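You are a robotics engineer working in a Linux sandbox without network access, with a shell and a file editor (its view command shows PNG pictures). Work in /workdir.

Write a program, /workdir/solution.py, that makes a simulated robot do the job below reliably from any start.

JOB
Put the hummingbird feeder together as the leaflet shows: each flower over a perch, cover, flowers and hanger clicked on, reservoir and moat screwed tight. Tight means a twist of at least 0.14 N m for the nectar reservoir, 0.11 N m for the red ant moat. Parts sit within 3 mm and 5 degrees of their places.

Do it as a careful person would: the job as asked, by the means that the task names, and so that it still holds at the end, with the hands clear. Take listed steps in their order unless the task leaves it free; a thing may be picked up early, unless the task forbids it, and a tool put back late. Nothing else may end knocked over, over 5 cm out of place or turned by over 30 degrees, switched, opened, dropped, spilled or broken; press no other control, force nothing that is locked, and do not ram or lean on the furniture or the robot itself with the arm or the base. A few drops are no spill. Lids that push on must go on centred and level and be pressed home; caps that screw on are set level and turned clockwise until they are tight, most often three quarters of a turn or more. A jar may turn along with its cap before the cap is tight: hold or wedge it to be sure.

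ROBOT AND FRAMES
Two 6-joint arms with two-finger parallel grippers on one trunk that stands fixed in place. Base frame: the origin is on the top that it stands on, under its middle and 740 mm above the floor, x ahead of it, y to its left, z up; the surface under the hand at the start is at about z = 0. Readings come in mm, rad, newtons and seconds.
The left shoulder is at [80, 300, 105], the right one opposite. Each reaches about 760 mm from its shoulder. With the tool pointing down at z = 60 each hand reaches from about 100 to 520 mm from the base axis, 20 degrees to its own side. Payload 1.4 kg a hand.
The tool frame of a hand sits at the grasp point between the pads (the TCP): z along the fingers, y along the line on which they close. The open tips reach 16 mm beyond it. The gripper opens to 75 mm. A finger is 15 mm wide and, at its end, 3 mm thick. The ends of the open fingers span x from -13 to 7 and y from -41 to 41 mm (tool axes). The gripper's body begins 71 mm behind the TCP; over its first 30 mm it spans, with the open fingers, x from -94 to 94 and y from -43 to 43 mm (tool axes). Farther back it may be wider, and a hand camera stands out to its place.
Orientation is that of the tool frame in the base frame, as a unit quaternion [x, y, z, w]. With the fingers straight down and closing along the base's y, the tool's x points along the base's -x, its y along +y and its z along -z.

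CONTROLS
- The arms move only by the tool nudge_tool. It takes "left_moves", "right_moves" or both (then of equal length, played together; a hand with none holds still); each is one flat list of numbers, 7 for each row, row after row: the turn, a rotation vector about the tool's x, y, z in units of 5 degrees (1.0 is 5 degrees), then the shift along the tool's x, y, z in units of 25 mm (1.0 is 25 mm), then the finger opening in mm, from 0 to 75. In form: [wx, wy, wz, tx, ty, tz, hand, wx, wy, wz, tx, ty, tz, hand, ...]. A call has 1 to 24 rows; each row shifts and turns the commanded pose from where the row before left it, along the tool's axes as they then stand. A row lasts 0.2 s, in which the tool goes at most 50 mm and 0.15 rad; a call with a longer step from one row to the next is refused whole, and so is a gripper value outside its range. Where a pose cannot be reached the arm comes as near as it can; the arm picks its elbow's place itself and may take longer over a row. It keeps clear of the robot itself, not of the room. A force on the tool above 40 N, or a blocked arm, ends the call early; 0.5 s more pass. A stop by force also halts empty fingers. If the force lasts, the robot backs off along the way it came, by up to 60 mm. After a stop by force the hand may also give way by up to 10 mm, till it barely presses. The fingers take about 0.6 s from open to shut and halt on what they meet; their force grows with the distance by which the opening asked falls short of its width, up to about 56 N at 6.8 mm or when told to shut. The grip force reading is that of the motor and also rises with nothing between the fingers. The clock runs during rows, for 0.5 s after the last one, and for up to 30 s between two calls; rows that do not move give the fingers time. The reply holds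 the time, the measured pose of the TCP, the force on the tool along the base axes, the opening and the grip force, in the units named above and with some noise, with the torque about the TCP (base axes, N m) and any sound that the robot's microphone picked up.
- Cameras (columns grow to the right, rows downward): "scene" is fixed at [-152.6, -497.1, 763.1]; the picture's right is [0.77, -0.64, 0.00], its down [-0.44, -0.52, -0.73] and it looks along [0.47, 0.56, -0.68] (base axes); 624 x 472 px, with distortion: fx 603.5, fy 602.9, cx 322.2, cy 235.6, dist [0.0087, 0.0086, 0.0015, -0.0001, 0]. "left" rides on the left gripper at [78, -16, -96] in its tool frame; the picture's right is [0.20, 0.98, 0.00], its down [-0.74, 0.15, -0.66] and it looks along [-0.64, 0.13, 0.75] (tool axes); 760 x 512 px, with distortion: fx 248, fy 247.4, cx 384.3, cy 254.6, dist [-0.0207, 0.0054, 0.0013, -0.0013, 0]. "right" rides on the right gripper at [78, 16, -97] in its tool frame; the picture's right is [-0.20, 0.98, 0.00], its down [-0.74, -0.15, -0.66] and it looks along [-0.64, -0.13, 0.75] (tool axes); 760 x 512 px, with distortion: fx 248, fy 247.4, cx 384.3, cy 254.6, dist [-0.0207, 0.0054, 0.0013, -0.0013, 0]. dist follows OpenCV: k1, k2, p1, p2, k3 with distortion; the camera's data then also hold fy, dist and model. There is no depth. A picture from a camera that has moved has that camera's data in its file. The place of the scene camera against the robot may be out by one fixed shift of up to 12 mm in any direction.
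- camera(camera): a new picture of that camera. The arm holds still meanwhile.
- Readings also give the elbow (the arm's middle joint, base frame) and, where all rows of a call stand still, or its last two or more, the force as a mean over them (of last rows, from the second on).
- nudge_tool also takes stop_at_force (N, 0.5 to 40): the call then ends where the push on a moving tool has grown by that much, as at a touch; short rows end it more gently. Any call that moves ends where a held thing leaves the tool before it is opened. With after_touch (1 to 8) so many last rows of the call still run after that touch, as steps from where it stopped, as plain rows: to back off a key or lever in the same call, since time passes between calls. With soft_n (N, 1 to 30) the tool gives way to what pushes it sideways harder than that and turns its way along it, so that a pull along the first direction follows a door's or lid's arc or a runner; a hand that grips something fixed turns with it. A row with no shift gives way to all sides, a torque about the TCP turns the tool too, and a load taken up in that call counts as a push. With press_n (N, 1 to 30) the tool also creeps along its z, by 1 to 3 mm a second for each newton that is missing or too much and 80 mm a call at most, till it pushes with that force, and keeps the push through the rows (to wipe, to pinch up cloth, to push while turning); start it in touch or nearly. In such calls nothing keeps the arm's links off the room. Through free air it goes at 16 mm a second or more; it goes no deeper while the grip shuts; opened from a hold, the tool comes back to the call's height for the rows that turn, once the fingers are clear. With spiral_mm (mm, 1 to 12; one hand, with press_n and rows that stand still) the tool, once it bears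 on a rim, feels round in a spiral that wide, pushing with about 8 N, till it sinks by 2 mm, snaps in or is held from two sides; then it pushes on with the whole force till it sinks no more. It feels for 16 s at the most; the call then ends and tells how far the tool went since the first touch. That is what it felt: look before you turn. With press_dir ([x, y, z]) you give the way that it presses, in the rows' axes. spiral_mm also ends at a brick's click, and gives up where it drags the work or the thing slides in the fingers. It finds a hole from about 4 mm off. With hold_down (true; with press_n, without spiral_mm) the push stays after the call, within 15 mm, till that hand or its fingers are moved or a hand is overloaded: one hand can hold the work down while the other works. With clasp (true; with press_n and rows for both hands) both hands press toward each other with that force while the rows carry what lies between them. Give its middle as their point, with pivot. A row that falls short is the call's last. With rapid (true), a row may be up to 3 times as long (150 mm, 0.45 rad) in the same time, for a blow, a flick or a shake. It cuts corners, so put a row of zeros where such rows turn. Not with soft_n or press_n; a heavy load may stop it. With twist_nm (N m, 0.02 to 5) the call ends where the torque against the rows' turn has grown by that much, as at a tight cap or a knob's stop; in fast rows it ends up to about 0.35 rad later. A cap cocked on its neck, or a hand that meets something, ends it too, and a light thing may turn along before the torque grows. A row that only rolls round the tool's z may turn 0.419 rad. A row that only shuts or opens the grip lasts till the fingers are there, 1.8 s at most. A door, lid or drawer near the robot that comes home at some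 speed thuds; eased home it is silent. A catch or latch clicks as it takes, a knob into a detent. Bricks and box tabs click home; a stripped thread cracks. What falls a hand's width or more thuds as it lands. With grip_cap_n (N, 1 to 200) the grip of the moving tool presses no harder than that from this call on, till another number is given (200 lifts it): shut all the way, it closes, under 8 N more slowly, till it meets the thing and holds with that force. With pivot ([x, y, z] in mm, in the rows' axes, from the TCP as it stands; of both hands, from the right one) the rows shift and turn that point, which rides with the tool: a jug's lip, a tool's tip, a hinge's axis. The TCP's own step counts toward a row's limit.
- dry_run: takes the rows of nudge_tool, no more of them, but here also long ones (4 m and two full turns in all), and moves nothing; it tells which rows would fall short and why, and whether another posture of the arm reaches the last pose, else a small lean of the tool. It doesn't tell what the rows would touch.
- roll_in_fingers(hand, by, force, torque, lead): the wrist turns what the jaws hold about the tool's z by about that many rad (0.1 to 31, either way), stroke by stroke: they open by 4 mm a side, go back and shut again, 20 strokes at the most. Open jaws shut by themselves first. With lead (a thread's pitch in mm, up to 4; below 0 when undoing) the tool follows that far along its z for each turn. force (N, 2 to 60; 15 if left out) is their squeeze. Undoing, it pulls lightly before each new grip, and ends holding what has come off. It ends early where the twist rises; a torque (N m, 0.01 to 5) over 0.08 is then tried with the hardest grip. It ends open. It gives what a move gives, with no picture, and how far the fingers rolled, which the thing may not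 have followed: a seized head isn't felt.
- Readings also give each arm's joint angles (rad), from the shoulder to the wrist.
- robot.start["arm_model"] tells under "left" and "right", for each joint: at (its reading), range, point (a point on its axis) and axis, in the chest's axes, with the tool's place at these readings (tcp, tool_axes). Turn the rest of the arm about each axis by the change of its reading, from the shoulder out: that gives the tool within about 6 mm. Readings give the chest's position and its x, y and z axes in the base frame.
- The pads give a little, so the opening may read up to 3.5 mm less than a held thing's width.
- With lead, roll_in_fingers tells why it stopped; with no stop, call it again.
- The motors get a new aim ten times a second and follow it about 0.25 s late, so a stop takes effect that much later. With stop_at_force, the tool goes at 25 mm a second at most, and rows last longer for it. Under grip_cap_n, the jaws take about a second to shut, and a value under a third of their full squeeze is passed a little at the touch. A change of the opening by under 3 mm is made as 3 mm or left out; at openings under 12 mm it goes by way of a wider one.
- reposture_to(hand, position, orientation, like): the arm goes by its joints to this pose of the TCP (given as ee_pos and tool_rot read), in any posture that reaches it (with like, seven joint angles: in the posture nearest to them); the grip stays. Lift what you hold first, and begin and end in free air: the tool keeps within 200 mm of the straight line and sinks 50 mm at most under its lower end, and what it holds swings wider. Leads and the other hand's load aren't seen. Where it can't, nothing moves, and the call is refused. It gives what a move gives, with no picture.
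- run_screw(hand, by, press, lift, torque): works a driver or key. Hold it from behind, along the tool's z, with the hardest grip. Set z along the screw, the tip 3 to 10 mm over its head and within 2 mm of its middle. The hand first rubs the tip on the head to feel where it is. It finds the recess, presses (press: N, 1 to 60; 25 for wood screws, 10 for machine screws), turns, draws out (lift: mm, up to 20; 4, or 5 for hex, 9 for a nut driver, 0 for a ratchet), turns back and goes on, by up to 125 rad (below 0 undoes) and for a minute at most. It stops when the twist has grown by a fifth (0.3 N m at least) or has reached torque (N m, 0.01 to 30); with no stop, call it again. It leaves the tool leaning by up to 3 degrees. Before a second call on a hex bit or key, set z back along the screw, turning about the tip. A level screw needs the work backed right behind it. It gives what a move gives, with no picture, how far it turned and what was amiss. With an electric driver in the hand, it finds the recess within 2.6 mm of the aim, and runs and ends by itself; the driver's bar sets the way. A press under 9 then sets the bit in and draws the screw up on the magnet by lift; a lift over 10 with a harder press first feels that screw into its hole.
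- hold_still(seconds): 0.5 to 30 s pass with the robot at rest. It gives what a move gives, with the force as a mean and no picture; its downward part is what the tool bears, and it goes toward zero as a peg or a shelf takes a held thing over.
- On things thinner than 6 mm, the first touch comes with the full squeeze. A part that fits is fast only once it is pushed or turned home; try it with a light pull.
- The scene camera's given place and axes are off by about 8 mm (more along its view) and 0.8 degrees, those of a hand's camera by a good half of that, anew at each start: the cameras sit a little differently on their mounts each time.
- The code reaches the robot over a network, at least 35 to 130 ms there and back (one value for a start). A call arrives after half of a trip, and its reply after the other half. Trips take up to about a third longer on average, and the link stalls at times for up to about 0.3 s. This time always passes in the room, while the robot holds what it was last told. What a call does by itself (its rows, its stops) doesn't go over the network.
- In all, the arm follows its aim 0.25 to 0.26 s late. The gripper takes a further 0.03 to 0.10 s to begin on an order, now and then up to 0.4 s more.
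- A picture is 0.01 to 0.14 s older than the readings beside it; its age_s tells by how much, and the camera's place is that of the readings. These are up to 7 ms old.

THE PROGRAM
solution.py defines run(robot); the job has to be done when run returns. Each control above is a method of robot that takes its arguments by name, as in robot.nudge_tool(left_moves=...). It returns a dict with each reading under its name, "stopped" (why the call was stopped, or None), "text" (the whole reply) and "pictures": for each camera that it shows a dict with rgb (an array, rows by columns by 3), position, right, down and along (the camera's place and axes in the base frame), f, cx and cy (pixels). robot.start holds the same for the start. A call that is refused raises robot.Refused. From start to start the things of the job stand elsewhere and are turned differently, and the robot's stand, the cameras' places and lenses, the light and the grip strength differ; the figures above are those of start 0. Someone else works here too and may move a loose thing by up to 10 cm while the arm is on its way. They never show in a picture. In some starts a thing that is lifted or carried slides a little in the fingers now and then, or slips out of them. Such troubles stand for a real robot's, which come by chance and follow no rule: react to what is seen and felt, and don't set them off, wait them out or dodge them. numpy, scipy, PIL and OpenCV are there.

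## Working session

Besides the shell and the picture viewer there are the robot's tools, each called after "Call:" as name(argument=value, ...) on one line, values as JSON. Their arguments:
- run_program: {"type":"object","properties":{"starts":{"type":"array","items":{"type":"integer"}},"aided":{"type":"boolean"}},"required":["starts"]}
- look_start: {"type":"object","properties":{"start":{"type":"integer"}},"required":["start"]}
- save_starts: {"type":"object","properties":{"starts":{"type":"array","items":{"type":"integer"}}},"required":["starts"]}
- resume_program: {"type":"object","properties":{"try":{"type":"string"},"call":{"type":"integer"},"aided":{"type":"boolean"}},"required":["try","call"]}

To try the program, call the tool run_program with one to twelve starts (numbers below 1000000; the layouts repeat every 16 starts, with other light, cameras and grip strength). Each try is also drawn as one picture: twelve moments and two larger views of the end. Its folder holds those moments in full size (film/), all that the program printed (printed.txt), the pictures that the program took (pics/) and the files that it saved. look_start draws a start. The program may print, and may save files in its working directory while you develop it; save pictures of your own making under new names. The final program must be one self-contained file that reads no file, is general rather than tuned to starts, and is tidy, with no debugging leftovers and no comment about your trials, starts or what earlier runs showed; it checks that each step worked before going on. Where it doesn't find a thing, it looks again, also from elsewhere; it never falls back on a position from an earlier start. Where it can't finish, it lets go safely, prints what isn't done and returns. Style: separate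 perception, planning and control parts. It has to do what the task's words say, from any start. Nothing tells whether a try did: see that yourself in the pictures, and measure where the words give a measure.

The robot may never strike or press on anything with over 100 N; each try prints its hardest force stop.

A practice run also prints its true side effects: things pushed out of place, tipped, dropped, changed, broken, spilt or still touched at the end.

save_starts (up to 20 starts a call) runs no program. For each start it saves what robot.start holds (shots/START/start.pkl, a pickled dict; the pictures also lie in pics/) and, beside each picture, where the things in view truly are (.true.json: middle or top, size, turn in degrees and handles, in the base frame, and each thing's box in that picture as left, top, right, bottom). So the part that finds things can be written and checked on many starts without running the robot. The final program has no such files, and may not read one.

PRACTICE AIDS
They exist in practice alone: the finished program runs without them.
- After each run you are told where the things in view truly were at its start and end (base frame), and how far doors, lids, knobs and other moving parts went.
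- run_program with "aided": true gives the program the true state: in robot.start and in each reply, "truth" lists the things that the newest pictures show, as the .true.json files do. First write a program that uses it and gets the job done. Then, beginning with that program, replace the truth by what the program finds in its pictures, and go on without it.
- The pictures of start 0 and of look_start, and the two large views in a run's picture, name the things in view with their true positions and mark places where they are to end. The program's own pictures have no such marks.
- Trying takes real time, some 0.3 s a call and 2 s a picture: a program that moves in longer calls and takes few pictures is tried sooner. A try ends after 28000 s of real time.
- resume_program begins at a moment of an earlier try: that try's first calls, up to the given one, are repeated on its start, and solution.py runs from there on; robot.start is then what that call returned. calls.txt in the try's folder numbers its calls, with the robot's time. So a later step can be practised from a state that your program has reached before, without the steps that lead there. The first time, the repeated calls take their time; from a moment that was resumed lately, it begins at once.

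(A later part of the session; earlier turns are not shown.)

```bash
cd /workdir; cat src/80_task.py | head -330
```

```text
# ======================================================================================
# The task: looking, handling parts, and the steps of the leaflet
# ======================================================================================

# Postures for a first look round: the arm's turn inward, the hand's reach and height, its pitch and its turn inward.
SURVEY = ((12, 230, 200, 20, -45), (0, 270, 250, 38, 0), (48, 250, 220, 28, 12), (58, 190, 160, 5, 35),
          (25, 190, 150, 12, -80), (0, 205, 185, 15, 0))
JUST_GRASPED = np.array([0.02, 0.03, 0.04, 1.2, 0.3, 0.8])
JUST_LET_GO = np.array([0.04, 0.04, 0.06, 1.5, 1.5, 2])
SEATED = np.array([0.005, 0.005, 0.02, 0.25, 0.25, 0.3])
SNUG_TWIST, TIGHT_TWIST = 0.22, 0.3  # as read at the wrist, friction included


class Scout:
    """Moves the hands' cameras to where they are needed."""

    def __init__(self, rig):
        self.rig, self.world, self.arms = rig, rig.world, rig.arms

    def park(self, side):
        arm = self.arms[side]
        if norm((arm.model.angles - PARKED) * JOINT_REACH) > 30:
            arm.travel(PARKED)

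    def survey(self):
        for side, arm in self.arms.items():
            for pan, reach, height, pitch, yaw in SURVEY:
                inward = -SIDES[side] * DEG
                if arm.travel(backward(spin(pan * inward) @ shift([reach, 0, height])
                                       @ tool_down(yaw * inward, pitch * DEG))):
                    self.rig.look(side)
        self.rig.look("scene")
        for _ in range(6):
            if self.world.missing():
                self.search(self.world.missing())

    def look_at(self, points, weights, distances, subjects=(), shunned=(), sides=SIDES):
        """Takes a picture of some points with a free hand. Returns its side, or None if no hand can."""
        options = [(value, side, q) for side in sides if not self.arms[side].held
                   for value, q in viewpoints(self.world, side, points, weights, distances, subjects, shunned)]
        for _, side, q in sorted(options, key=lambda option: -option[0]):
            if self.arms[side].travel(q):
                self.rig.look(side)
                return side
        return None

    def look_at_part(self, body, shunned=(), sides=SIDES):
        points = apply(body.world, body.kind.shape.samples(body.kind.shape.radius // 2))
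        nearest = 110 + 1.2 * min(body.kind.shape.radius, 100)
        return self.look_at(points, np.ones(len(points)), (nearest, 2.2 * nearest), [body], shunned, sides)

    def make_out(self, body):
        """Looks at a thing from up to three places until it shows plainly. Tells whether it did."""
        tried = []
        for _ in range(3):
            side = self.look_at_part(body, tried)
            if body not in self.world.bodies or side is None:
                return False
            if body.seen and body.confirmed and body.turn_known:
                return True
            tried.append(self.world.cameras[side].world[:3, 3])
        return False

    def search(self, kinds):
        """Looks for things of these kinds where one was glimpsed, or else where no camera has looked yet."""
        lead = next((body for body in self.world.bodies if body.kind in kinds and not body.confirmed), None)
        if lead is None:
            self.look_at(self.world.floor.places, self.world.floor.interest, (230, 480))
        elif not self.make_out(lead) and lead in self.world.bodies and lead.kind is not LEAFLET:
            self.world.dismiss(lead)

    def find(self, kind):
        """The parts of a kind that lie about. Searches until there is one."""
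        for _ in range(6):
            found = [body for body in self.world.of_kind(kind) if body.confirmed and not body.parent]
            if found:
                return found
            self.search([kind])
        raise Setback(f"no {kind.name} in sight")


class Handler:
    """Takes parts, carries them and puts them down."""

    def __init__(self, rig, scout):
        self.rig, self.world, self.arms, self.scout = rig, rig.world, rig.arms, scout
        self.failed_grasps = []

    def free_hands(self, but, keep_clear):
        """Puts down what a hand holds, unless it is of one kind and held well. Opens fingers that were left shut."""
        for arm in self.arms.values():
            if arm.held and (arm.held.kind is not but or arm.held.attempts > 1):
                self.stow(arm.held, keep_clear)
            elif not arm.held and arm.opening == 0:
                self.let_go(arm, min(arm.model.width + 20, 75))

    def let_go(self, arm, opening):
        arm.open(opening)
        arm.withdraw()
        self.rig.look(arm.side)

    def approach(self, body, move, hover):
        """Brings the open fingers round a part, with a look on the way. Returns the tool pose."""
        arm, grip, planned = self.arms[move.side], move.grip, body.world
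        self.scout.park(other_side(move.side))
        arm.opening = grip.opening
        arm.travel_to(hover)
        self.rig.look(move.side)
        if body not in self.world.bodies:
            raise Setback(f"the {body.kind.name} isn't where it was")
        if not (body.seen and body.turn_known) and (body.root is body or body.absent):
            self.failed_grasps.append(move)
            if not self.scout.make_out(body) and body in self.world.bodies and not body.parent:
                self.world.dismiss(body)
            raise Setback(f"the {body.kind.name} didn't show plainly")
        motion = nearest_equivalent(body.world, planned, body.kind.period) @ inverse(planned)
        tool = motion @ move.tool
        if not alike(tool, move.tool, 20, 12 * DEG) or not is_clear(self.world, move.side, body, tool, grip.opening):
            raise Setback(f"the {body.kind.name} lies otherwise than was thought")
        if not alike(motion @ hover, arm.tool, 3, 3 * DEG):
            arm.glide(motion @ hover)
        arm.glide(tool)
        arm.settle(tool, grip.point, 1.2)
        return tool

    def take(self, body, move):
        arm, grip = self.arms[move.side], move.grip
        tool = self.approach(body, move, move.hover)
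        if not arm.close(grip):
            self.failed_grasps.append(move)
            raise Setback(f"the fingers missed the {body.kind.name}")
        pose = inverse(arm.tool) @ body.world
        pose[Y, 3] += grip.point[Y] - apply(pose, grip.height * UP)[Y]
        body.grip, body.unsettled, body.fast, body.attempts, body.presses = grip, False, False, 0, 0
        body.anchor(arm.model, arm.tool @ pose, JUST_GRASPED)
        arm.glide(grip.lifted(tool, move.lift))
        self.rig.look(move.side)

    def bring(self, body, goals, fixed=()):
        """Gets a part into a hand that can set it on one of its goals. Returns that move."""
        for _ in range(12):
            if body not in self.world.bodies:
                raise Setback(f"the {body.kind.name} isn't where it was")
            router, held = Router(self.world, body, goals, fixed), isinstance(body.parent, ArmModel)
            move = router.place() if held else router.pick(self.failed_grasps)
            if move is None:
                raise Setback(f"no way to move the {body.kind.name}")
            if held and move.goal is not None:
                return move
            if held:
                self.set_down(body, move)
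            elif move.blockers:
                self.stow(move.blockers[0], [*goals.keep_clear, (body.middle, body.kind.shape.radius + 70)],
                          (*fixed, body))
            else:
                self.take(body, move)
        raise Setback(f"the {body.kind.name} doesn't get nearer to its place")

    def set_down(self, body, move):
        arm, pose, opening = self.arms[move.side], resting(body.kind, move.tool @ body.pose), body.grip.opening
        self.scout.park(other_side(move.side))
        arm.travel_to(move.hover)
        self.rig.look(move.side)
        pose = nearest_equivalent(pose, move.tool @ body.pose, body.kind.period)
        tool = off_table(move.side, pose @ inverse(body.pose), opening)
        if crowding(self.world, body, pose, 3) or not is_clear(self.world, move.side, body, tool, arm.model.width):
            raise Setback(f"the place for the {body.kind.name} isn't free")
        arm.glide(raised(tool, 4))
        arm.ease(raised(tool, arm.lower(tool)))
        body.anchor(None, pose, ON_TABLE + GLIDE)
        self.let_go(arm, opening)

    def stow(self, body, keep_clear, fixed=()):
        """Puts a part out of the way. keep_clear lists circles (centre, radius)."""
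        poses = free_poses(self.world, body, keep_clear, 6)
        if len(fixed) > 3 or not len(poses):
            raise Setback(f"no room to put the {body.kind.name} aside")
        self.set_down(body, self.bring(body, Goals(poses, keep_clear=keep_clear), fixed))


@dataclass(frozen=True, eq=False)
class Step:
    """A step of the leaflet: how the parts of a kind go onto their host."""
    kind: Kind
    host: Kind
    seat: tuple           # where its foot ends in the host's frame; four of a kind sit a quarter turn apart
    entry: float          # the height over the seat at which it meets its host
    rest: float           # the height at which it rests until it is pressed or screwed down
    steepness: float      # the most that the tool may lean as it is put on, in degrees
    period: float = 0     # the turn that is as good as none; 0 if any turn will do
    push: float = 0       # the hardest press
    clicks: bool = False
    lead: float = 0       # the pitch of its thread

    @property
    def seats(self):
        return spin(np.arange(self.kind.count) * QUARTER) @ shift(self.seat)

    @property
    def engaged(self):
        """The height under which it can't be standing on the rim."""
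        return (self.entry + self.rest) / 2

    def seat_of(self, body):
        """The seat that a part on its host is nearest to, in the host's frame."""
        return self.seats[norm(self.seats[:, :3, 3] - body.pose[:3, 3]).argmin()]


STEPS = (
    Step(BAFFLE, BASIN, (0, 0, 4.3), entry=15.5, rest=0, steepness=40, push=5),
    Step(COVER, BASIN, (0, 0, 19), entry=7, rest=1.5, steepness=30, period=QUARTER, push=35, clicks=True),
    Step(PERCH, BASIN, (PEG_RADIUS, 0, 4.3), entry=16.5, rest=0, steepness=40, period=2 * np.pi, push=14),
    Step(FLOWER, COVER, (SPIGOT_RADIUS, 0, 11), entry=10.5, rest=3, steepness=30, push=32, clicks=True),
    Step(RESERVOIR, COVER, (0, 0, 13.4), entry=15.5, rest=5.3, steepness=100, lead=2.75),
    Step(MOAT, RESERVOIR, (0, 0, 137), entry=11.5, rest=4, steepness=45, lead=1.33),
    Step(HANGER, MOAT, (0, 0, 28), entry=11.5, rest=1.5, steepness=100, push=29, clicks=True))


class Defeat(Exception):
    """A step keeps going wrong."""


class Job:
    """Works through the leaflet."""

    def __init__(self, robot):
        self.rig = Rig(robot)
        self.world, self.arms = self.rig.world, self.rig.arms
        self.scout = Scout(self.rig)
        self.handler = Handler(self.rig, self.scout)
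        self.site, self.surveyed, self.reviewed = None, False, False

    def run(self):
        try:
            self.persist(self.look_round)
            self.persist(self.place_basin)
            for step in STEPS:
                self.persist(self.advance, step)
            self.persist(self.review)
            print("The feeder is put together.")
        except Defeat as reason:
            left = [step.kind.name for step in STEPS if not self.is_done(step)]
            print(f"Giving up: {reason}. Not done: {', '.join(left) or 'the last check'}.")
        self.stand_down()

    def persist(self, action, *arguments, patience=16):
        """Repeats an action until it reports that it is done."""
        reason = "no progress"
        for _ in range(3 * patience):
            try:
                if action(*arguments):
                    return
            except Setback as setback:
                print(f"Trying again: {setback}.")
                reason, patience = setback, patience - 1
                if not patience:
                    break
        raise Defeat(reason)

    @property
    def keep_clear(self):
        centre = self.world.feeder.world if self.world.feeder else self.site
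        return [] if centre is None else [(centre[:3, 3], FEEDER_RADIUS + 15)]

    def stand_down(self):
        """Leaves both hands empty, open and away from the work."""
        for _ in range(4):
            try:
                self.handler.free_hands(None, self.keep_clear)
                for side in SIDES:
                    self.scout.park(side)
                return
            except Setback as setback:
                print(f"Trying again: {setback}.")
        print("The hands couldn't be cleared.")

    def look_round(self):
        if not self.surveyed:
            self.scout.survey()
            self.surveyed = True
        return True

    def place_basin(self):
        """Stands the basin where both arms can work on it."""
        if not self.world.feeder:
            self.handler.free_hands(BASIN, self.keep_clear)
            basin = self.in_hand() or self.scout.find(BASIN)[0]
            if self.site is None:
                self.site = choose_site(self.world, basin)
            self.handler.set_down(basin, self.handler.bring(basin, Goals(self.site[None], keep_clear=self.keep_clear)))
            if basin.seen and norm((basin.world - self.site)[:3, 3]) < 20:
                self.world.feeder = basin
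        return bool(self.world.feeder)

    # The steps

    def in_hand(self):
        return next((arm.held for arm in self.arms.values() if arm.held), None)

    def on_feeder(self, kind):
        return [body for body in self.world.of_kind(kind) if isinstance(body.parent, Body)]

    def host_of(self, step):
        return self.world.feeder if step.host is BASIN else self.on_feeder(step.host)[0]

    def is_done(self, step):
        return sum(body.fast and not body.unsettled for body in self.on_feeder(step.kind)) == step.kind.count

    def advance(self, step):
        """Does the next thing that a step needs. Tells whether the step is done."""
        if self.is_done(step):
            return True
        self.handler.free_hands(step.kind, self.keep_clear)
        body = self.in_hand() or next((body for body in self.on_feeder(step.kind) if body.unsettled or not body.fast),
                                      None)
        if body is None or body is self.in_hand() or body.unsettled and not self.examine(step, body):
            seats, goals = self.goals_for(step)
            body = body or self.choose(step, goals)
            move = self.handler.bring(body, goals)
            body.attempts += 1
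            self.put_on(step, body, move, seats[move.goal])
        elif step.lead and not body.fast:
            self.screw(step, body)
        elif not body.fast:
            self.press_again(step, body)
        return False

    def goals_for(self, step):
        """The step's free seats in the host's frame, and the same as goals for the planner."""
        taken = [body.pose[:3, 3] for body in self.on_feeder(step.kind) if not body.unsettled]
```

```bash
cd /workdir; cat src/80_task.py | tail -n +331
```

```text
        seats = np.array([seat for seat in step.seats if all(norm(seat[:3, 3] - place) > 20 for place in taken)])
        costs = 0.0
        if step.kind is HANGER:
            seats = seats @ spin(BEARINGS)
            costs = press_costs(self.world, HANGER, self.host_of(step).world @ seats)
        return seats, Goals(raised(self.host_of(step).world @ seats, step.rest), costs, step.entry - step.rest + 16,
                            step.steepness * DEG, self.keep_clear)

    def choose(self, step, goals):
        """The loose part of the step's kind that is easiest to bring."""
        def cost(body):
            move = Router(self.world, body, goals).pick(self.handler.failed_grasps)
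            return move.cost if move else np.inf
        found = self.scout.find(step.kind)
        return min(found, key=cost) if len(found) > 1 else found[0]

    def tool_over(self, step, body, move, seat, height):
        """The tool pose at which the part in the hand is at a height over a seat."""
        pose = nearest_equivalent(self.host_of(step).world @ seat, move.tool @ body.pose, step.period)
        return raised(pose, height) @ inverse(body.pose)

    def line_up(self, step, body, move, seat, second_look):
        """Brings the part in the hand just over its seat, by what one camera or both show."""
        arm, host, cameras = self.arms[move.side], self.host_of(step), [move.side]
        self.rig.look(move.side)
        if second_look or not self.feeder_seen() or self.world.uncertainty(body, host) > 0.9:
            cameras += filter(None, [self.scout.look_at_part(body, sides=[other_side(move.side)])])
        for _ in range(3):
            tool, seated = (self.tool_over(step, body, move, seat, height) for height in (step.entry, step.rest))
            if not alike(seated, move.tool, 20, 12 * DEG) or not is_clear(self.world, move.side, body, seated,
                                                                          arm.model.width):
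                raise Setback(f"the {body.kind.name} or the feeder has shifted")
            if alike(raised(tool, 7), arm.tool, 3, 2.5 * DEG):
                return
            arm.hover(tool, body.pose[:3, 3], 7)
            for camera in cameras:
                self.rig.look(camera)

    def feeder_seen(self):
        return any(body.seen for body in self.world.bodies if body.root is self.world.feeder)

    def put_on(self, step, body, move, seat):
        """Lines the part in the hand up with its seat, lowers it, presses it if it can, and lets it go."""
        arm, tool_at = self.arms[move.side], partial(self.tool_over, step, body, move, seat)
        self.scout.park(other_side(move.side))
        arm.travel_to(move.hover)
        for attempt in range(3):
            self.line_up(step, body, move, seat, attempt > 0 or step.kind.count == 1 and step.kind is not BAFFLE)
            self.rig.heard = ""
            height = step.rest + arm.insert(tool_at(step.entry), body.pose[:3, 3], step.entry - step.rest)
            self.world.jolt_feeder()
            if step.engaged <= height < step.entry + 3:
                arm.seek()
                height = (arm.tool - tool_at(0))[Z, 3]
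            if height < step.engaged:
                break
            arm.glide(tool_at(step.entry + 15), 30)
        else:
            body.attempts += 1
            raise Setback(f"the {body.kind.name} wouldn't go onto its seat")
        if step.push and arm.tool[Z, Z] < -np.cos(46 * DEG):
            self.press(step, arm, body, tool_at(step.rest), body.grip)
        height = 0 if body.fast else min(height, step.rest) if body.presses else height
        arm.ease(tool_at(height))
        body.unsettled = True
        body.anchor(self.host_of(step), tool_at(max(height, 0)) @ body.pose, JUST_LET_GO)
        self.handler.let_go(arm, body.grip.opening)

    def press(self, step, arm, body, tool, grip):
        """Presses harder and harder, until the part has clicked or the step's limit is reached."""
        for force in np.arange(5, step.push + 1, 3):
            if not (step.clicks and self.rig.snapped):
                arm.bear(force, tool, grip.point)
        body.fast, body.presses = step.clicks and self.rig.snapped, body.presses + 1

    def misfit(self, step, body):
        """The seat that a part on the feeder is nearest to, and how far it is from it: sideways, up and round."""
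        seat = nearest_equivalent(step.seat_of(body), body.pose, step.period)
        misfit = inverse(seat) @ body.pose
        return seat, norm(misfit[:2, 3]), misfit[Z, 3], heading(misfit)

    def examine(self, step, body):
        """Measures a part that was let go on the feeder. Tells whether it is on a seat."""
        def astray():
            return not body.fast and (sideways > 2.5 or height > step.engaged)
        seat, sideways, height, turn = self.misfit(step, body)
        if not body.seen or astray():
            if not self.scout.make_out(body) and body.absent:
                self.world.forget(body)
                raise Setback(f"the {body.kind.name} is no longer on the feeder")
            seat, sideways, height, turn = self.misfit(step, body)
        if step.lead:
            body.fast &= height < max(2, step.lead)
        elif step.clicks:
            body.fast |= body.presses > 2 and height < step.rest / 2
        else:
            body.fast = height < 2.4 and abs(turn) < 3 * DEG
        if astray() or not body.fast and body.presses > 2:
            return False
        pose, deviations = raised(seat, 0 if body.fast else max(height, 0)) @ spin(turn), SEATED * (3 - 2 * body.fast)
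        body.unsettled = False
        body.constrain(pose, 3 * SEATED)
        body.anchor(body.parent, body.parent.world @ pose, deviations)
        return True

    def grasp_on_top(self, body, move):
        """Brings the open fingers round a part on the feeder. Returns the tool pose."""
        if move is None:
            raise Setback(f"no way to get at the {body.kind.name} from above")
        hover = way_out(Room(self.world, move.side, other_parked=True), move.tool, move.grip.opening, 40)
        return self.handler.approach(body, move, hover)

    def press_again(self, step, body):
        """Takes a part that sits on its seat from above, sets it straight and presses it home."""
        move, grip = plan_press(self.world, body), TOP_GRIPS[body.kind]
        tool = self.grasp_on_top(body, move)
        arm = self.arms[move.side]
        if not arm.close(grip):
            raise Setback(f"the fingers missed the {body.kind.name}")
        turn = heading(inverse(body.pose) @ nearest_equivalent(step.seat_of(body), body.pose, step.period))
        tool = turned(tool, turn, body.world[:3, 3])
        self.rig.heard = ""
        self.world.jolt_feeder()
        arm.ease(tool)
        self.press(step, arm, body, tool, grip)
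        arm.ease(raised(tool, -step.rest * body.fast))
        body.unsettled = True
        body.anchor(body.parent, body.world @ spin(turn), JUST_LET_GO)
        self.handler.let_go(arm, grip.opening)

    def screw(self, step, body):
        """Turns a part clockwise, stroke by stroke, until it is tight.

        The hand presses the feeder onto the table, whose friction then holds it against the twist.
        """
        (centre, radius), = self.keep_clear
        for thing in filter(is_loose, list(self.world.bodies)):
            if norm(apply(thing.world, thing.kind.shape.vertices)[:, :2] - centre[:2]).min() < radius - 8:
                self.handler.stow(thing, self.keep_clear)
        (move, arc), grip = plan_stroke(self.world, body), TOP_GRIPS[body.kind]
        tool = self.grasp_on_top(body, move)
        arm, grasp, point = self.arms[move.side], inverse(body.world) @ tool, grip.point
        parts, snug = int(np.ceil(arc / (35 * DEG))), False
        for _ in range(int((step.rest / step.lead + 2) * 2 * np.pi / arc) + 1):
            if not arm.close(grip):
                raise Setback(f"the fingers missed the {body.kind.name}")
            axis, swept, along = body.world[:3, 3], 0, 0
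            arm.bear(4, tool, point)
            while swept < arc - 1e-6 and not body.fast:
                arm.bear(7 if snug else 4, turned(tool, -swept, axis), point, -arc / parts, 0 if snug else step.lead)
                body.fast = snug and arm.twist > TIGHT_TWIST
                swept, along = swept + arc / parts, along + arc / parts * (snug + (arm.twist > SNUG_TWIST)) / 2
                snug = arm.twist > SNUG_TWIST
            arm.bear(0, turned(tool, -swept, axis), point)
            self.note_stroke(step, body, swept - along, along)
            if body.fast:
                body.unsettled = True
                body.anchor(body.parent, body.world, JUST_LET_GO)
                self.handler.let_go(arm, grip.opening)
                self.scout.look_at_part(body)
                return
            arm.open(grip.opening)
            self.rig.look(move.side)
            tool = nearest_equivalent(body.world, tool @ inverse(grasp), 0) @ grasp
            arm.swing(tool, swept, body.world[:3, 3])
            arm.settle(tool, point, 2.5)
        raise Setback(f"the {body.kind.name} doesn't get tight")

    def note_stroke(self, step, body, screwed, along):
        """Expects the part to have gone down its thread, and the feeder to have turned along."""
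        sunk = min(screwed * step.lead / (2 * np.pi), max(body.pose[Z, 3] - step.seat[Z], 0))
        body.anchor(body.parent, raised(body.world, -sunk), 2 * SEATED)
        feeder = self.world.feeder
        feeder.anchor(None, feeder.world @ spin(-along), ON_TABLE + [0, 0, 0.03 + min(along, 0.2), 3, 3, 0])

    def review(self):
        """Measures once more how the perches stand, since only friction holds them."""
        step = next(step for step in STEPS if step.kind is PERCH)
        if not self.reviewed:
            self.reviewed = True
            for body in self.on_feeder(PERCH):
                body.unsettled, body.seen = True, False
                body.anchor(body.parent, body.world, SEATED + [0, 0, 0.06, 0, 0, 1])
        return self.advance(step)


def run(robot):
    Job(robot).run()
```

```bash
cd /workdir; cat src/55_world.py
```

```text
# ======================================================================================
# Perception: the world as the cameras show it
# ======================================================================================

ON_TABLE = np.array([0.004, 0.004, 0, 0, 0, 0.15])
GLIDE = np.array([0, 0, 0.1, 4, 4, 0])
SLIDE = np.array([0.03, 0.08, 0.03, 3, 0.5, 3])


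class Body(Placement):
    """A thing on the table, in a hand, or fitted on the basin."""

    def __init__(self, belief, kind):
        super().__init__(belief, np.eye(4), np.zeros((6, 6)))
        self.kind = kind
        self.confirmed = False       # a hand camera has matched its outline
        self.turn_known = kind is not COVER
        self.seen = False            # its outline matched in the newest picture
        self.absent = False          # its colour was not where it should have shown in the newest picture
        self.unsettled = False       # let go on the feeder and not yet measured there
        self.fast = False            # clicked on, pushed home or screwed tight
        self.grip = None             # with which it was last taken
        self.attempts = 0            # to put it on, since then
        self.presses = 0             # how often it was pressed since then

    @property
    def middle(self):
        return apply(self.world, self.kind.shape.middle)

    @property
    def root(self):
        return self.parent.root if isinstance(self.parent, Body) and not self.unsettled else self

    def pivot(self, pose=None):
        """The frame about which it would slide: the tool's in a hand, else upright at its middle."""
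        if isinstance(self.parent, ArmModel):
            return self.parent.world
        return shift(apply(self.world if pose is None else pose, self.kind.shape.middle))

    def anchor(self, parent, pose, deviations):
        """Puts it afresh at a pose in the world, riding on a parent from now on."""
        self.parent, self.pose = parent, inverse(parent.world) @ pose if parent else pose
        self.belief.loosen(self.span, spread_about(pose, self.pivot(), deviations), keep=0)

    def constrain(self, pose, deviations):
        """Takes in that it has a certain pose on its parent, which may move the parent as well."""
        def measure():
            rows = np.zeros((6, len(self.belief.cov)))
            rows[:, self.span] = np.diag(1 / deviations)
            return rows, to_twist(inverse(self.pose) @ pose) / deviations
        self.belief.fuse(measure)

    def play(self):
        """Covariance of what may have happened to it unnoticed."""
        if self.unsettled:
            return spread_about(self.world, self.pivot(), [0.05, 0.05, 0.05, 1.5, 1.5, 2])
        return spread_about(self.world, self.pivot(), SLIDE if self.parent else GLIDE)


class Floor:
    """The stretch of table that is known to have no wall on it, and where it is still worth searching."""

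    def __init__(self, spheres):
        self.corners = np.zeros((0, 2))
        self.extend(spheres[:, :2], spheres[:, 3])
        places = lattice(np.arange(-60, 800, 40), np.arange(-960, 961, 40), [10])
        self.places = places[within_reach(places, 740)]
        self.interest = np.where(within_reach(self.places, 560), 1, 0.4)

    def extend(self, centres, radii):
        points = centres[:, None, :2] + np.multiply.outer(np.broadcast_to(radii, len(centres)), circle(8))
        hull = ConvexHull(np.r_[self.corners, points.reshape(-1, 2)])
        self.corners, self.sides = hull.points[hull.vertices], hull.equations

    def beyond(self, points):
        return (points[..., :2] @ self.sides[:, :2].T + self.sides[:, 2]).max(-1)

    def searched(self, view):
        shown = view.unhidden(self.places[None], view.free_depths([]))[0]
        self.interest *= 1 - 0.85 * shown * ramp(-norm(self.places - view.eye), -560, -360)

    def suspect(self, place):
        self.interest += 5 * np.exp(-0.5 * (norm(self.places[:, :2] - place[:2]) / 80) ** 2)


class World:
    """Keeps track of the arms and of all things, picture by picture."""

    def __init__(self, start):
        self.belief, self.bodies, self.random = Belief(), [], np.random.default_rng(0)
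        self.arms = {side: ArmModel(self.belief, side, start) for side in SIDES}
        self.floor = Floor(np.vstack([POLE_SPHERES[:2]] + [arm.spheres(fingers=True) for arm in self.arms.values()]))
        self.sizes = {kind: Size(self.belief, kind) for kind in (LEAFLET, *SMALL_THINGS)}
        self.feeder = None  # the basin, once it stands at the work spot
        self.decoys = []    # things that were sighted but didn't bear a close look
        self.hands = {side: Placement(self.belief, np.eye(4), np.zeros((6, 6)), arm) for side, arm in self.arms.items()}
        pictures = {name: Picture(name, start["pictures"][name]) for name in ("scene", *SIDES)}
        self.cameras = {"scene": Placement(self.belief, pictures["scene"].stated_pose,
                                           variances([0.9 * DEG] * 3, [10, 10, 14]))}
        self.stated_mounts, self.stated_shifts, self.finger_fits = {}, {}, dict.fromkeys(SIDES, 0)
        for side, arm in self.arms.items():
            tool, stated = nominal_base(side) @ forward(arm.motors), pictures[side].stated_pose
            mount = inverse(tool) @ stated
            mount[:3, 3] = CAMERA_PLACE * [1, SIDES[side], 1]
            self.stated_mounts[side], self.stated_shifts[side] = mount, (tool @ mount - stated)[:3, 3]
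            self.cameras[side] = Placement(self.belief, mount, variances([0.5 * DEG] * 3, [3, 3.5, 6]), arm)
        for name, picture in pictures.items():
            self.observe(picture)

    def of_kind(self, kind):
        return [body for body in self.bodies if body.kind is kind]

    def missing(self):
        return [kind for kind in (LEAFLET, *SMALL_THINGS)
                if sum(body.confirmed for body in self.of_kind(kind)) < kind.count]

    def carried_by(self, parent):
        """The things that ride on an arm or on a thing, directly or not."""
        riders = [body for body in self.bodies if body.parent is parent]
        return riders + [rider for body in riders for rider in self.carried_by(body)]

    def is_covered(self):
        """Whether the cover sits on the basin and hides what is in it."""
        return any(isinstance(cover.parent, Body) for cover in self.of_kind(COVER))

    def forget(self, body):
        self.bodies.remove(body)
        if body.confirmed:
            self.floor.suspect(body.middle)

    def dismiss(self, body):
        self.forget(body)
        self.decoys.append(body)

    def jolt_feeder(self):
        """Expects that the feeder may have slid under a hand."""
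        self.belief.loosen(self.feeder.span, self.feeder.play() / 2)

    def uncertainty(self, body, other):
        """Deviation of a body's middle relative to another placement, in its worst direction."""
        rows = (adjoint(shift(-body.kind.shape.middle)) @ body.seen_from(other)[1])[3:]
        return np.sqrt(np.linalg.eigvalsh(rows @ self.belief.cov @ rows.T)[-1])

    def view(self, picture, evidence=None):
        """The view of a picture. Its solids are the bodies, then fingers, palms and base plates."""
        solids = [(body.kind.shape, body.world) for body in self.bodies]
        solids += [(hand_shapes(side, round(max(arm.width, 1), 1))[piece], arm.world)
                   for piece in (0, 1) for side, arm in self.arms.items()]
        solids += [(PLATE, arm.base.world) for arm in self.arms.values()]
        spheres = [POLE_SPHERES] + [arm.spheres() for side, arm in self.arms.items() if side != picture.camera]
        if picture.camera in SIDES:
            spheres.append(self.arms[picture.camera].spheres()[:UPPER_SPHERES])
        view = View(picture, self.cameras[picture.camera].world, solids, np.vstack(spheres) + [0, 0, 0, 3], evidence)
        view.bodies, view.kinds = list(self.bodies), [body.kind for body in self.bodies] + [None] * 6
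        return view

    def observe(self, picture):
        """Takes in a picture: corrects the arm and the things, and looks for what isn't where it was."""
        side = picture.camera
        if side in SIDES:
            stated = shift(self.stated_shifts[side]) @ picture.stated_pose @ inverse(self.stated_mounts[side])
            motors = backward(inverse(nominal_base(side)) @ stated)
            if abs(motors - self.arms[side].motors).max() < 0.05:
                self.arms[side].move_to(motors)
        view = self.view(picture)
        if side in SIDES and self.finger_fits[side] < 4 and self.arms[side].width > 60:
            self.fit_fingers(view)
            view = self.view(picture, view.evidence)
        camera = self.cameras[side].jacobian()[:3]
        if side not in SIDES or np.trace(camera @ self.belief.cov @ camera.T) > (1.6 * DEG) ** 2:
            self.register(view)
            view = self.view(picture, view.evidence)
        doubted = self.follow(view)
        if doubted or self.missing():
            self.discover(self.view(picture, view.evidence), doubted)
        if side in SIDES:
            self.floor.searched(view)
        for body in self.bodies:
            if body.seen and body.confirmed and not body.parent:
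                self.floor.extend(apply(body.world, body.kind.shape.vertices), 0 if body.kind is LEAFLET else 35)

    # Measurements

    def apparent(self, thing, camera):
        """The pose in a camera's frame at which a thing's model looks as the thing does, and its jacobian."""
        pose, jacobian = thing.seen_from(camera)
        if isinstance(thing, Body):
            size, sight = self.sizes[thing.kind], apply(pose, thing.kind.shape.middle)
            jacobian[3:, size.span.start] = -sight @ pose[:3, :3]
            pose = shift(-size.excess * sight) @ pose
        return pose, jacobian

    def outline_measure(self, camera, members, fit):
        def measure():
            poses, jacobians = zip(*[self.apparent(member, camera) for member in members])
            twists = np.concatenate([to_twist(inverse(pose) @ fitted) for pose, fitted in zip(poses, fit.poses)])
            return fit.rows @ np.vstack(jacobians), fit.rows @ twists + fit.offsets
        return measure

    def bearing_measure(self, view, body, sighting, looseness=1.0):
        """The direction in which a body's middle was sighted."""
        camera, middle = self.cameras[view.picture.camera], body.kind.shape.middle
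        sighted = apply(view.from_world, sighting.middle)
        across = np.linalg.svd(sighted[None])[2][1:]
        noise = looseness * (1.5 + 0.06 * body.kind.shape.radius + norm(sighted) / view.picture.focal[0])

        def measure():
            pose, jacobian = body.seen_from(camera)
            rows = across @ pose[:3, :3] @ (adjoint(shift(-middle)) @ jacobian)[3:]
            return rows / noise, -across @ apply(pose, middle) / noise
        return measure

    def fuse(self, measures):
        if measures:
            self.belief.fuse(lambda: map(np.concatenate, zip(*[measure() for measure in measures])))

    def fit_fingers(self, view):
        """The fingers' outline tells how the camera sits on the hand."""
        side = view.picture.camera
        camera, hand, index = self.cameras[side], self.hands[side], len(view.bodies) + list(SIDES).index(side)
        jacobian = hand.seen_from(camera)[1]
        solids = list(view.solids)
        for reach in (14, 8) if not self.finger_fits[side] else (4,):
            fit = fit_outlines(view, solids, view.kinds, [index], 9 * jacobian @ self.belief.cov @ jacobian.T, reach)
            solids[index], solids[index + 2] = (solids[index][0], fit.poses[0]), (solids[index + 2][0], fit.poses[0])
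        if fit.support[0] > SUPPORTED:
            self.finger_fits[side] += 1
            self.fuse([self.outline_measure(camera, [hand], fit)])

    def register(self, view):
        """Finds the camera's place roughly, by pairing sightings with the things known so far."""
        loose = [body for body in view.bodies if not body.parent and not self.carried_by(body)]
        ignored = [view.bodies.index(body) for body in loose if body.kind is not LEAFLET]
        sightings = [sighting for sighting in distinct(find_things(view, {body.kind for body in loose} - {LEAFLET},
                                                                   ignored)) if sighting.score > 0.6][:16]
        if self.of_kind(LEAFLET):
            sightings = [found for found in [find_leaflet(view, ignored)] if found.score > 1.5] + sightings
        options = [(number, body) for number, sighting in enumerate(sightings) for body in loose
                   if (body.kind is sighting.kind or {body.kind, sighting.kind} == {BASIN, COVER})
                   and norm(body.middle - sighting.middle) < 60 + 0.25 * norm(sighting.middle - view.eye)]
        if not options:
            return
        measures = [self.bearing_measure(view, body, sightings[number], 1.5) for number, body in options]
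        rows, misfit = map(np.concatenate, zip(*[measure() for measure in measures]))
        cov = rows @ self.belief.cov @ rows.T + np.eye(len(rows))

        def cost(chosen):
            picked = (2 * np.array(chosen, int)[:, None] + [0, 1]).ravel()
            return surprise(cov[np.ix_(picked, picked)], misfit[picked]) - sum(
                7 if options[k][1].kind is sightings[options[k][0]].kind else 5 for k in chosen)
        beam = [()]
        for number in range(len(sightings)):
            beam += [chosen + (k,) for chosen in beam for k, (other, body) in enumerate(options)
                     if other == number and all(options[taken][1] is not body for taken in chosen)]
            beam = sorted(beam, key=cost)[:25]
        self.fuse([measures[k] for k in beam[0]])

    # Following known things

    def size_in(self, view, thing):
        """A thing's radius in pixels."""
        return thing.kind.shape.radius * view.picture.focal[0] / norm(thing.middle - view.eye)

    def fit_group(self, view, root, members, motion=np.eye(4), play=1, reach=4):
        """Fits a thing and what sits on it, starting from their expected poses moved by a motion."""
        camera = self.cameras[view.picture.camera]
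        jacobian = np.vstack([self.apparent(member, camera)[1] for member in members])
        prior = jacobian @ self.belief.cov @ jacobian.T
        turned_by = np.sqrt(np.trace(prior[3:6, 3:6])) * view.picture.focal[0] / norm(root.middle - view.eye)
        prior = 4 * prior + play * jacobian[:, root.span] @ root.play() @ jacobian[:, root.span].T
        solids = [(shape, view.from_world @ motion @ view.camera @ pose if body and body.root is root else pose)
                  for (shape, pose), body in zip(view.solids, view.bodies + [None] * 6)]
        reach = min(max(round(2 * turned_by), reach), np.clip(self.size_in(view, root) // 2, 4, 12))
        return fit_outlines(view, solids, view.kinds, [view.bodies.index(member) for member in members], prior, reach)

    def refit_group(self, view, root, members):
        """Fits a thing near its expected pose. The farther it is taken to have moved, the better it has to fit."""
        fit = self.fit_group(view, root, members, play=not isinstance(root.parent, ArmModel))
        for reach in (4, 9) if isinstance(root.parent, ArmModel) else (9,):
            if fit.overall < 0.85:
                wider = self.fit_group(view, root, members, reach=reach)
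                fit = wider if wider.overall > max(fit.overall + 0.08, CONVINCING) else fit
        return fit

    def search_group(self, view, root, members):
        """Looks farther round for a thing in a hand or for the feeder. Returns a motion and a fit."""
        held = isinstance(root.parent, ArmModel)
        free_depths = view.free_depths([index for index, body in enumerate(view.bodies) if body.root is root])
        spreads = [3 * SLIDE, 8 * SLIDE] if held else [np.array([0.1, 0.1, 0.2, 4, 4, 7])] if root.unsettled else [
            3 * GLIDE, 14 * GLIDE]
        for spread in spreads:
            motion = colour_search(view, [(member.kind, member.world) for member in members], root.pivot(), spread,
                                   free_depths, self.random)
            fit = self.fit_group(view, root, members, motion)
            if fit.overall > CONVINCING:
                return motion, fit
        return None, None

    def follow(self, view):
        """Measures the things that should show. Returns those that don't seem to be in their places."""
        camera, near = self.cameras[view.picture.camera], view.picture.camera in SIDES
        groups, doubted = {}, []
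        for index, body in enumerate(view.bodies):
            body.seen = False
            if body.kind is BAFFLE and self.is_covered():
                continue
            pixels, share = view.presence(index, body.kind)
            size = self.size_in(view, body)
            body.absent = pixels > max(60, 0.4 * size ** 2) and share < 0.3 and body.kind is not LEAFLET
            if near and size > 9 and pixels > max(80, 0.25 * size ** 2):
                groups.setdefault(body.root, []).append(body)
            elif body.absent and not body.parent:
                doubted.append(body)
        measures = {}
        for root, members in groups.items():
            fit = self.refit_group(view, root, members)
            if fit.overall < CONVINCING or any(member.absent for member in members):
                if root.parent or self.carried_by(root):
                    motion, found = self.search_group(view, root, members)
                    if found and found.overall > fit.overall + 0.1:
                        fit = found
                        root.pose = root.pose @ inverse(root.world) @ motion @ root.world
                        self.belief.loosen(root.span, 4 * root.play())
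                elif root.kind is not LEAFLET:
                    doubted.append(root)
                    continue
            for member, support in zip(members, fit.support):
                member.seen = support > SUPPORTED
                member.absent &= not member.seen
            if fit.rows.any():
                measures[root] = self.outline_measure(camera, members, fit)
        if measures:
            self.explain(measures, self.arms[view.picture.camera])
            self.fuse(list(measures.values()))
        for body in view.bodies:
            if body.seen and not body.confirmed:
                doubted.append(body)
            if body.seen and body.kind is COVER:
                self.index_cover(self.view(view.picture, view.evidence), body)
        return doubted

    def explain(self, measures, arm):
        """Loosens the things that must have moved, or the arm if it must have given way."""
        rows, misfit = map(np.concatenate, zip(*[measure() for measure in measures.values()]))
        cov = rows @ self.belief.cov @ rows.T + np.eye(len(rows))
        causes = [(root.span, root.play()) for root in measures] + [(arm.slop_span, variances(6 * arm.SLOP))]
        while causes:
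            widened = [cov + rows[:, span] @ play @ rows[:, span].T for span, play in causes]
            best = np.argmin([surprise(option, misfit) for option in widened])
            if surprise(widened[best], misfit) + 3 > surprise(cov, misfit):
                break
            cov = widened[best]
            self.belief.loosen(*causes.pop(best))

    def index_cover(self, view, cover):
        """The cover's outline is round; its spigots tell how it is turned."""
        turn = cover_turn(view, cover.world)
        if turn is not None and (not cover.turn_known or abs(turn) > 5 * DEG) and not isinstance(cover.parent, Body):
            cover.pose, cover.turn_known = cover.pose @ spin(turn), True
            self.belief.loosen(cover.span, variances([0, 0, 2 * DEG, 0, 0, 0]))

    # Finding things anew

    def check_sighting(self, view, sighting, ignored):
        """Fits a sighted thing to the edges."""
        kept = [index for index in range(len(view.solids)) if index not in ignored]
        solids = [view.solids[index] for index in kept] + [(sighting.kind.shape, view.from_world @ sighting.pose)]
        camera = adjoint(inverse(solids[-1][1])) @ self.cameras[view.picture.camera].jacobian()
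        prior = camera @ self.belief.cov @ camera.T + spread_about(sighting.pose, shift(sighting.middle),
                                                                   GLIDE + 3 * ON_TABLE)
        return fit_outlines(view, solids, [view.kinds[index] for index in kept] + [sighting.kind], [len(kept)], prior,
                            np.clip(self.size_in(view, sighting) // 5, 3, 10))

    def discover(self, view, doubted):
        """Looks for missing and doubted things among the colours that nothing known accounts for."""
        camera, near = self.cameras[view.picture.camera], view.picture.camera in SIDES
        open_cases = [body for body in view.bodies if (body in doubted or not body.confirmed)
                      and body.kind is not LEAFLET and not self.carried_by(body)]
        ignored = [view.bodies.index(body) for body in open_cases]
        if not self.of_kind(LEAFLET):
            sighting = find_leaflet(view, ignored)
            if sighting.score > 1.8:
                self.bodies.append(Body(self.belief, LEAFLET))
                self.bodies[-1].anchor(None, sighting.pose, ON_TABLE + [0, 0, 0.06, 80, 80, 0])
                self.fuse([self.bearing_measure(view, self.bodies[-1], sighting, 0.5)])
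                view = self.view(view.picture, view.evidence)
        for leaflet in self.of_kind(LEAFLET):
            leaflet.confirmed |= leaflet.seen
        settled = [body for body in view.bodies if body not in open_cases]
        kinds = {body.kind for body in doubted} | set(self.missing())
        kinds |= {BASIN, COVER} if kinds & {BASIN, COVER} else set()
        sightings = [sighting for sighting in find_things(view, kinds - {LEAFLET}, ignored) if sighting.score > 0.55
                     and not any(same_place(sighting, body) for body in settled if not body.parent and body.seen)][:32]
        for sighting in sightings:
            if self.size_in(view, sighting) > (9 if near else 16):
                sighting.fit = self.check_sighting(view, sighting, ignored)
                sighting.score = (sighting.score + sighting.fit.support[0] + sighting.fit.detail[0]) / 3
        for sighting in distinct(sorted(sightings, key=lambda sighting: -sighting.score)):
            sure = (near and sighting.fit is not None and sighting.fit.support[0] > 0.72 and sighting.score > 0.7
                    and norm(sighting.middle - view.eye) < (480 if sighting.kind is HANGER else 700))
            decoy = any(body.kind is sighting.kind and norm(body.middle - sighting.middle) < 40 for body in self.decoys)
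            if sighting.score < (0.8 if decoy else 0.66) or decoy and not sure:
                continue
            body = self.identify(sighting, open_cases, doubted, sure)
            if body is None:
                continue
            if body in open_cases:
                open_cases.remove(body)
            if body.seen and norm(body.middle - sighting.middle) < 6 and not body.confirmed:
                body.confirmed = sure
            elif sure:
                body.anchor(None, sighting.pose, ON_TABLE + [0, 0, 0.3, 60, 60, 0])
                body.confirmed, body.seen, body.absent, body.turn_known = True, True, False, body.kind is not COVER
                self.fuse([self.outline_measure(camera, [body], sighting.fit)])
            elif body.absent or norm(body.middle - sighting.middle) > 8 + 2 * self.uncertainty(body, camera):
                body.anchor(None, sighting.pose, ON_TABLE + [0, 0, 0.2, 80, 80, 0])
                body.confirmed, body.absent, body.turn_known = False, False, body.kind is not COVER
                self.fuse([self.bearing_measure(view, body, sighting)])
        for body in open_cases:
            complete = body.kind not in self.missing()
            displaced = any(other.seen and not other.parent and same_place(body, other) for other in self.bodies
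                            if other not in open_cases)
            if body.absent or (not body.confirmed and (complete or displaced)):
                self.forget(body)

    def identify(self, sighting, open_cases, doubted, sure):
        """The known thing that a sighting most likely is, or a new one if one of its kind is missing."""
        def distance(body):
            return norm(body.middle - sighting.middle)
        rivals = sorted((body for body in open_cases if body.kind is sighting.kind), key=distance)
        for body in rivals:
            if distance(body) < (140 if body in doubted and body.confirmed and (sure or body.absent) else 35):
                return body
        if sighting.kind not in self.missing() or len(rivals) > sighting.kind.count + 1 and not sure:
            return None
        self.bodies.append(Body(self.belief, sighting.kind))
        self.bodies[-1].absent = True
        return self.bodies[-1]
```

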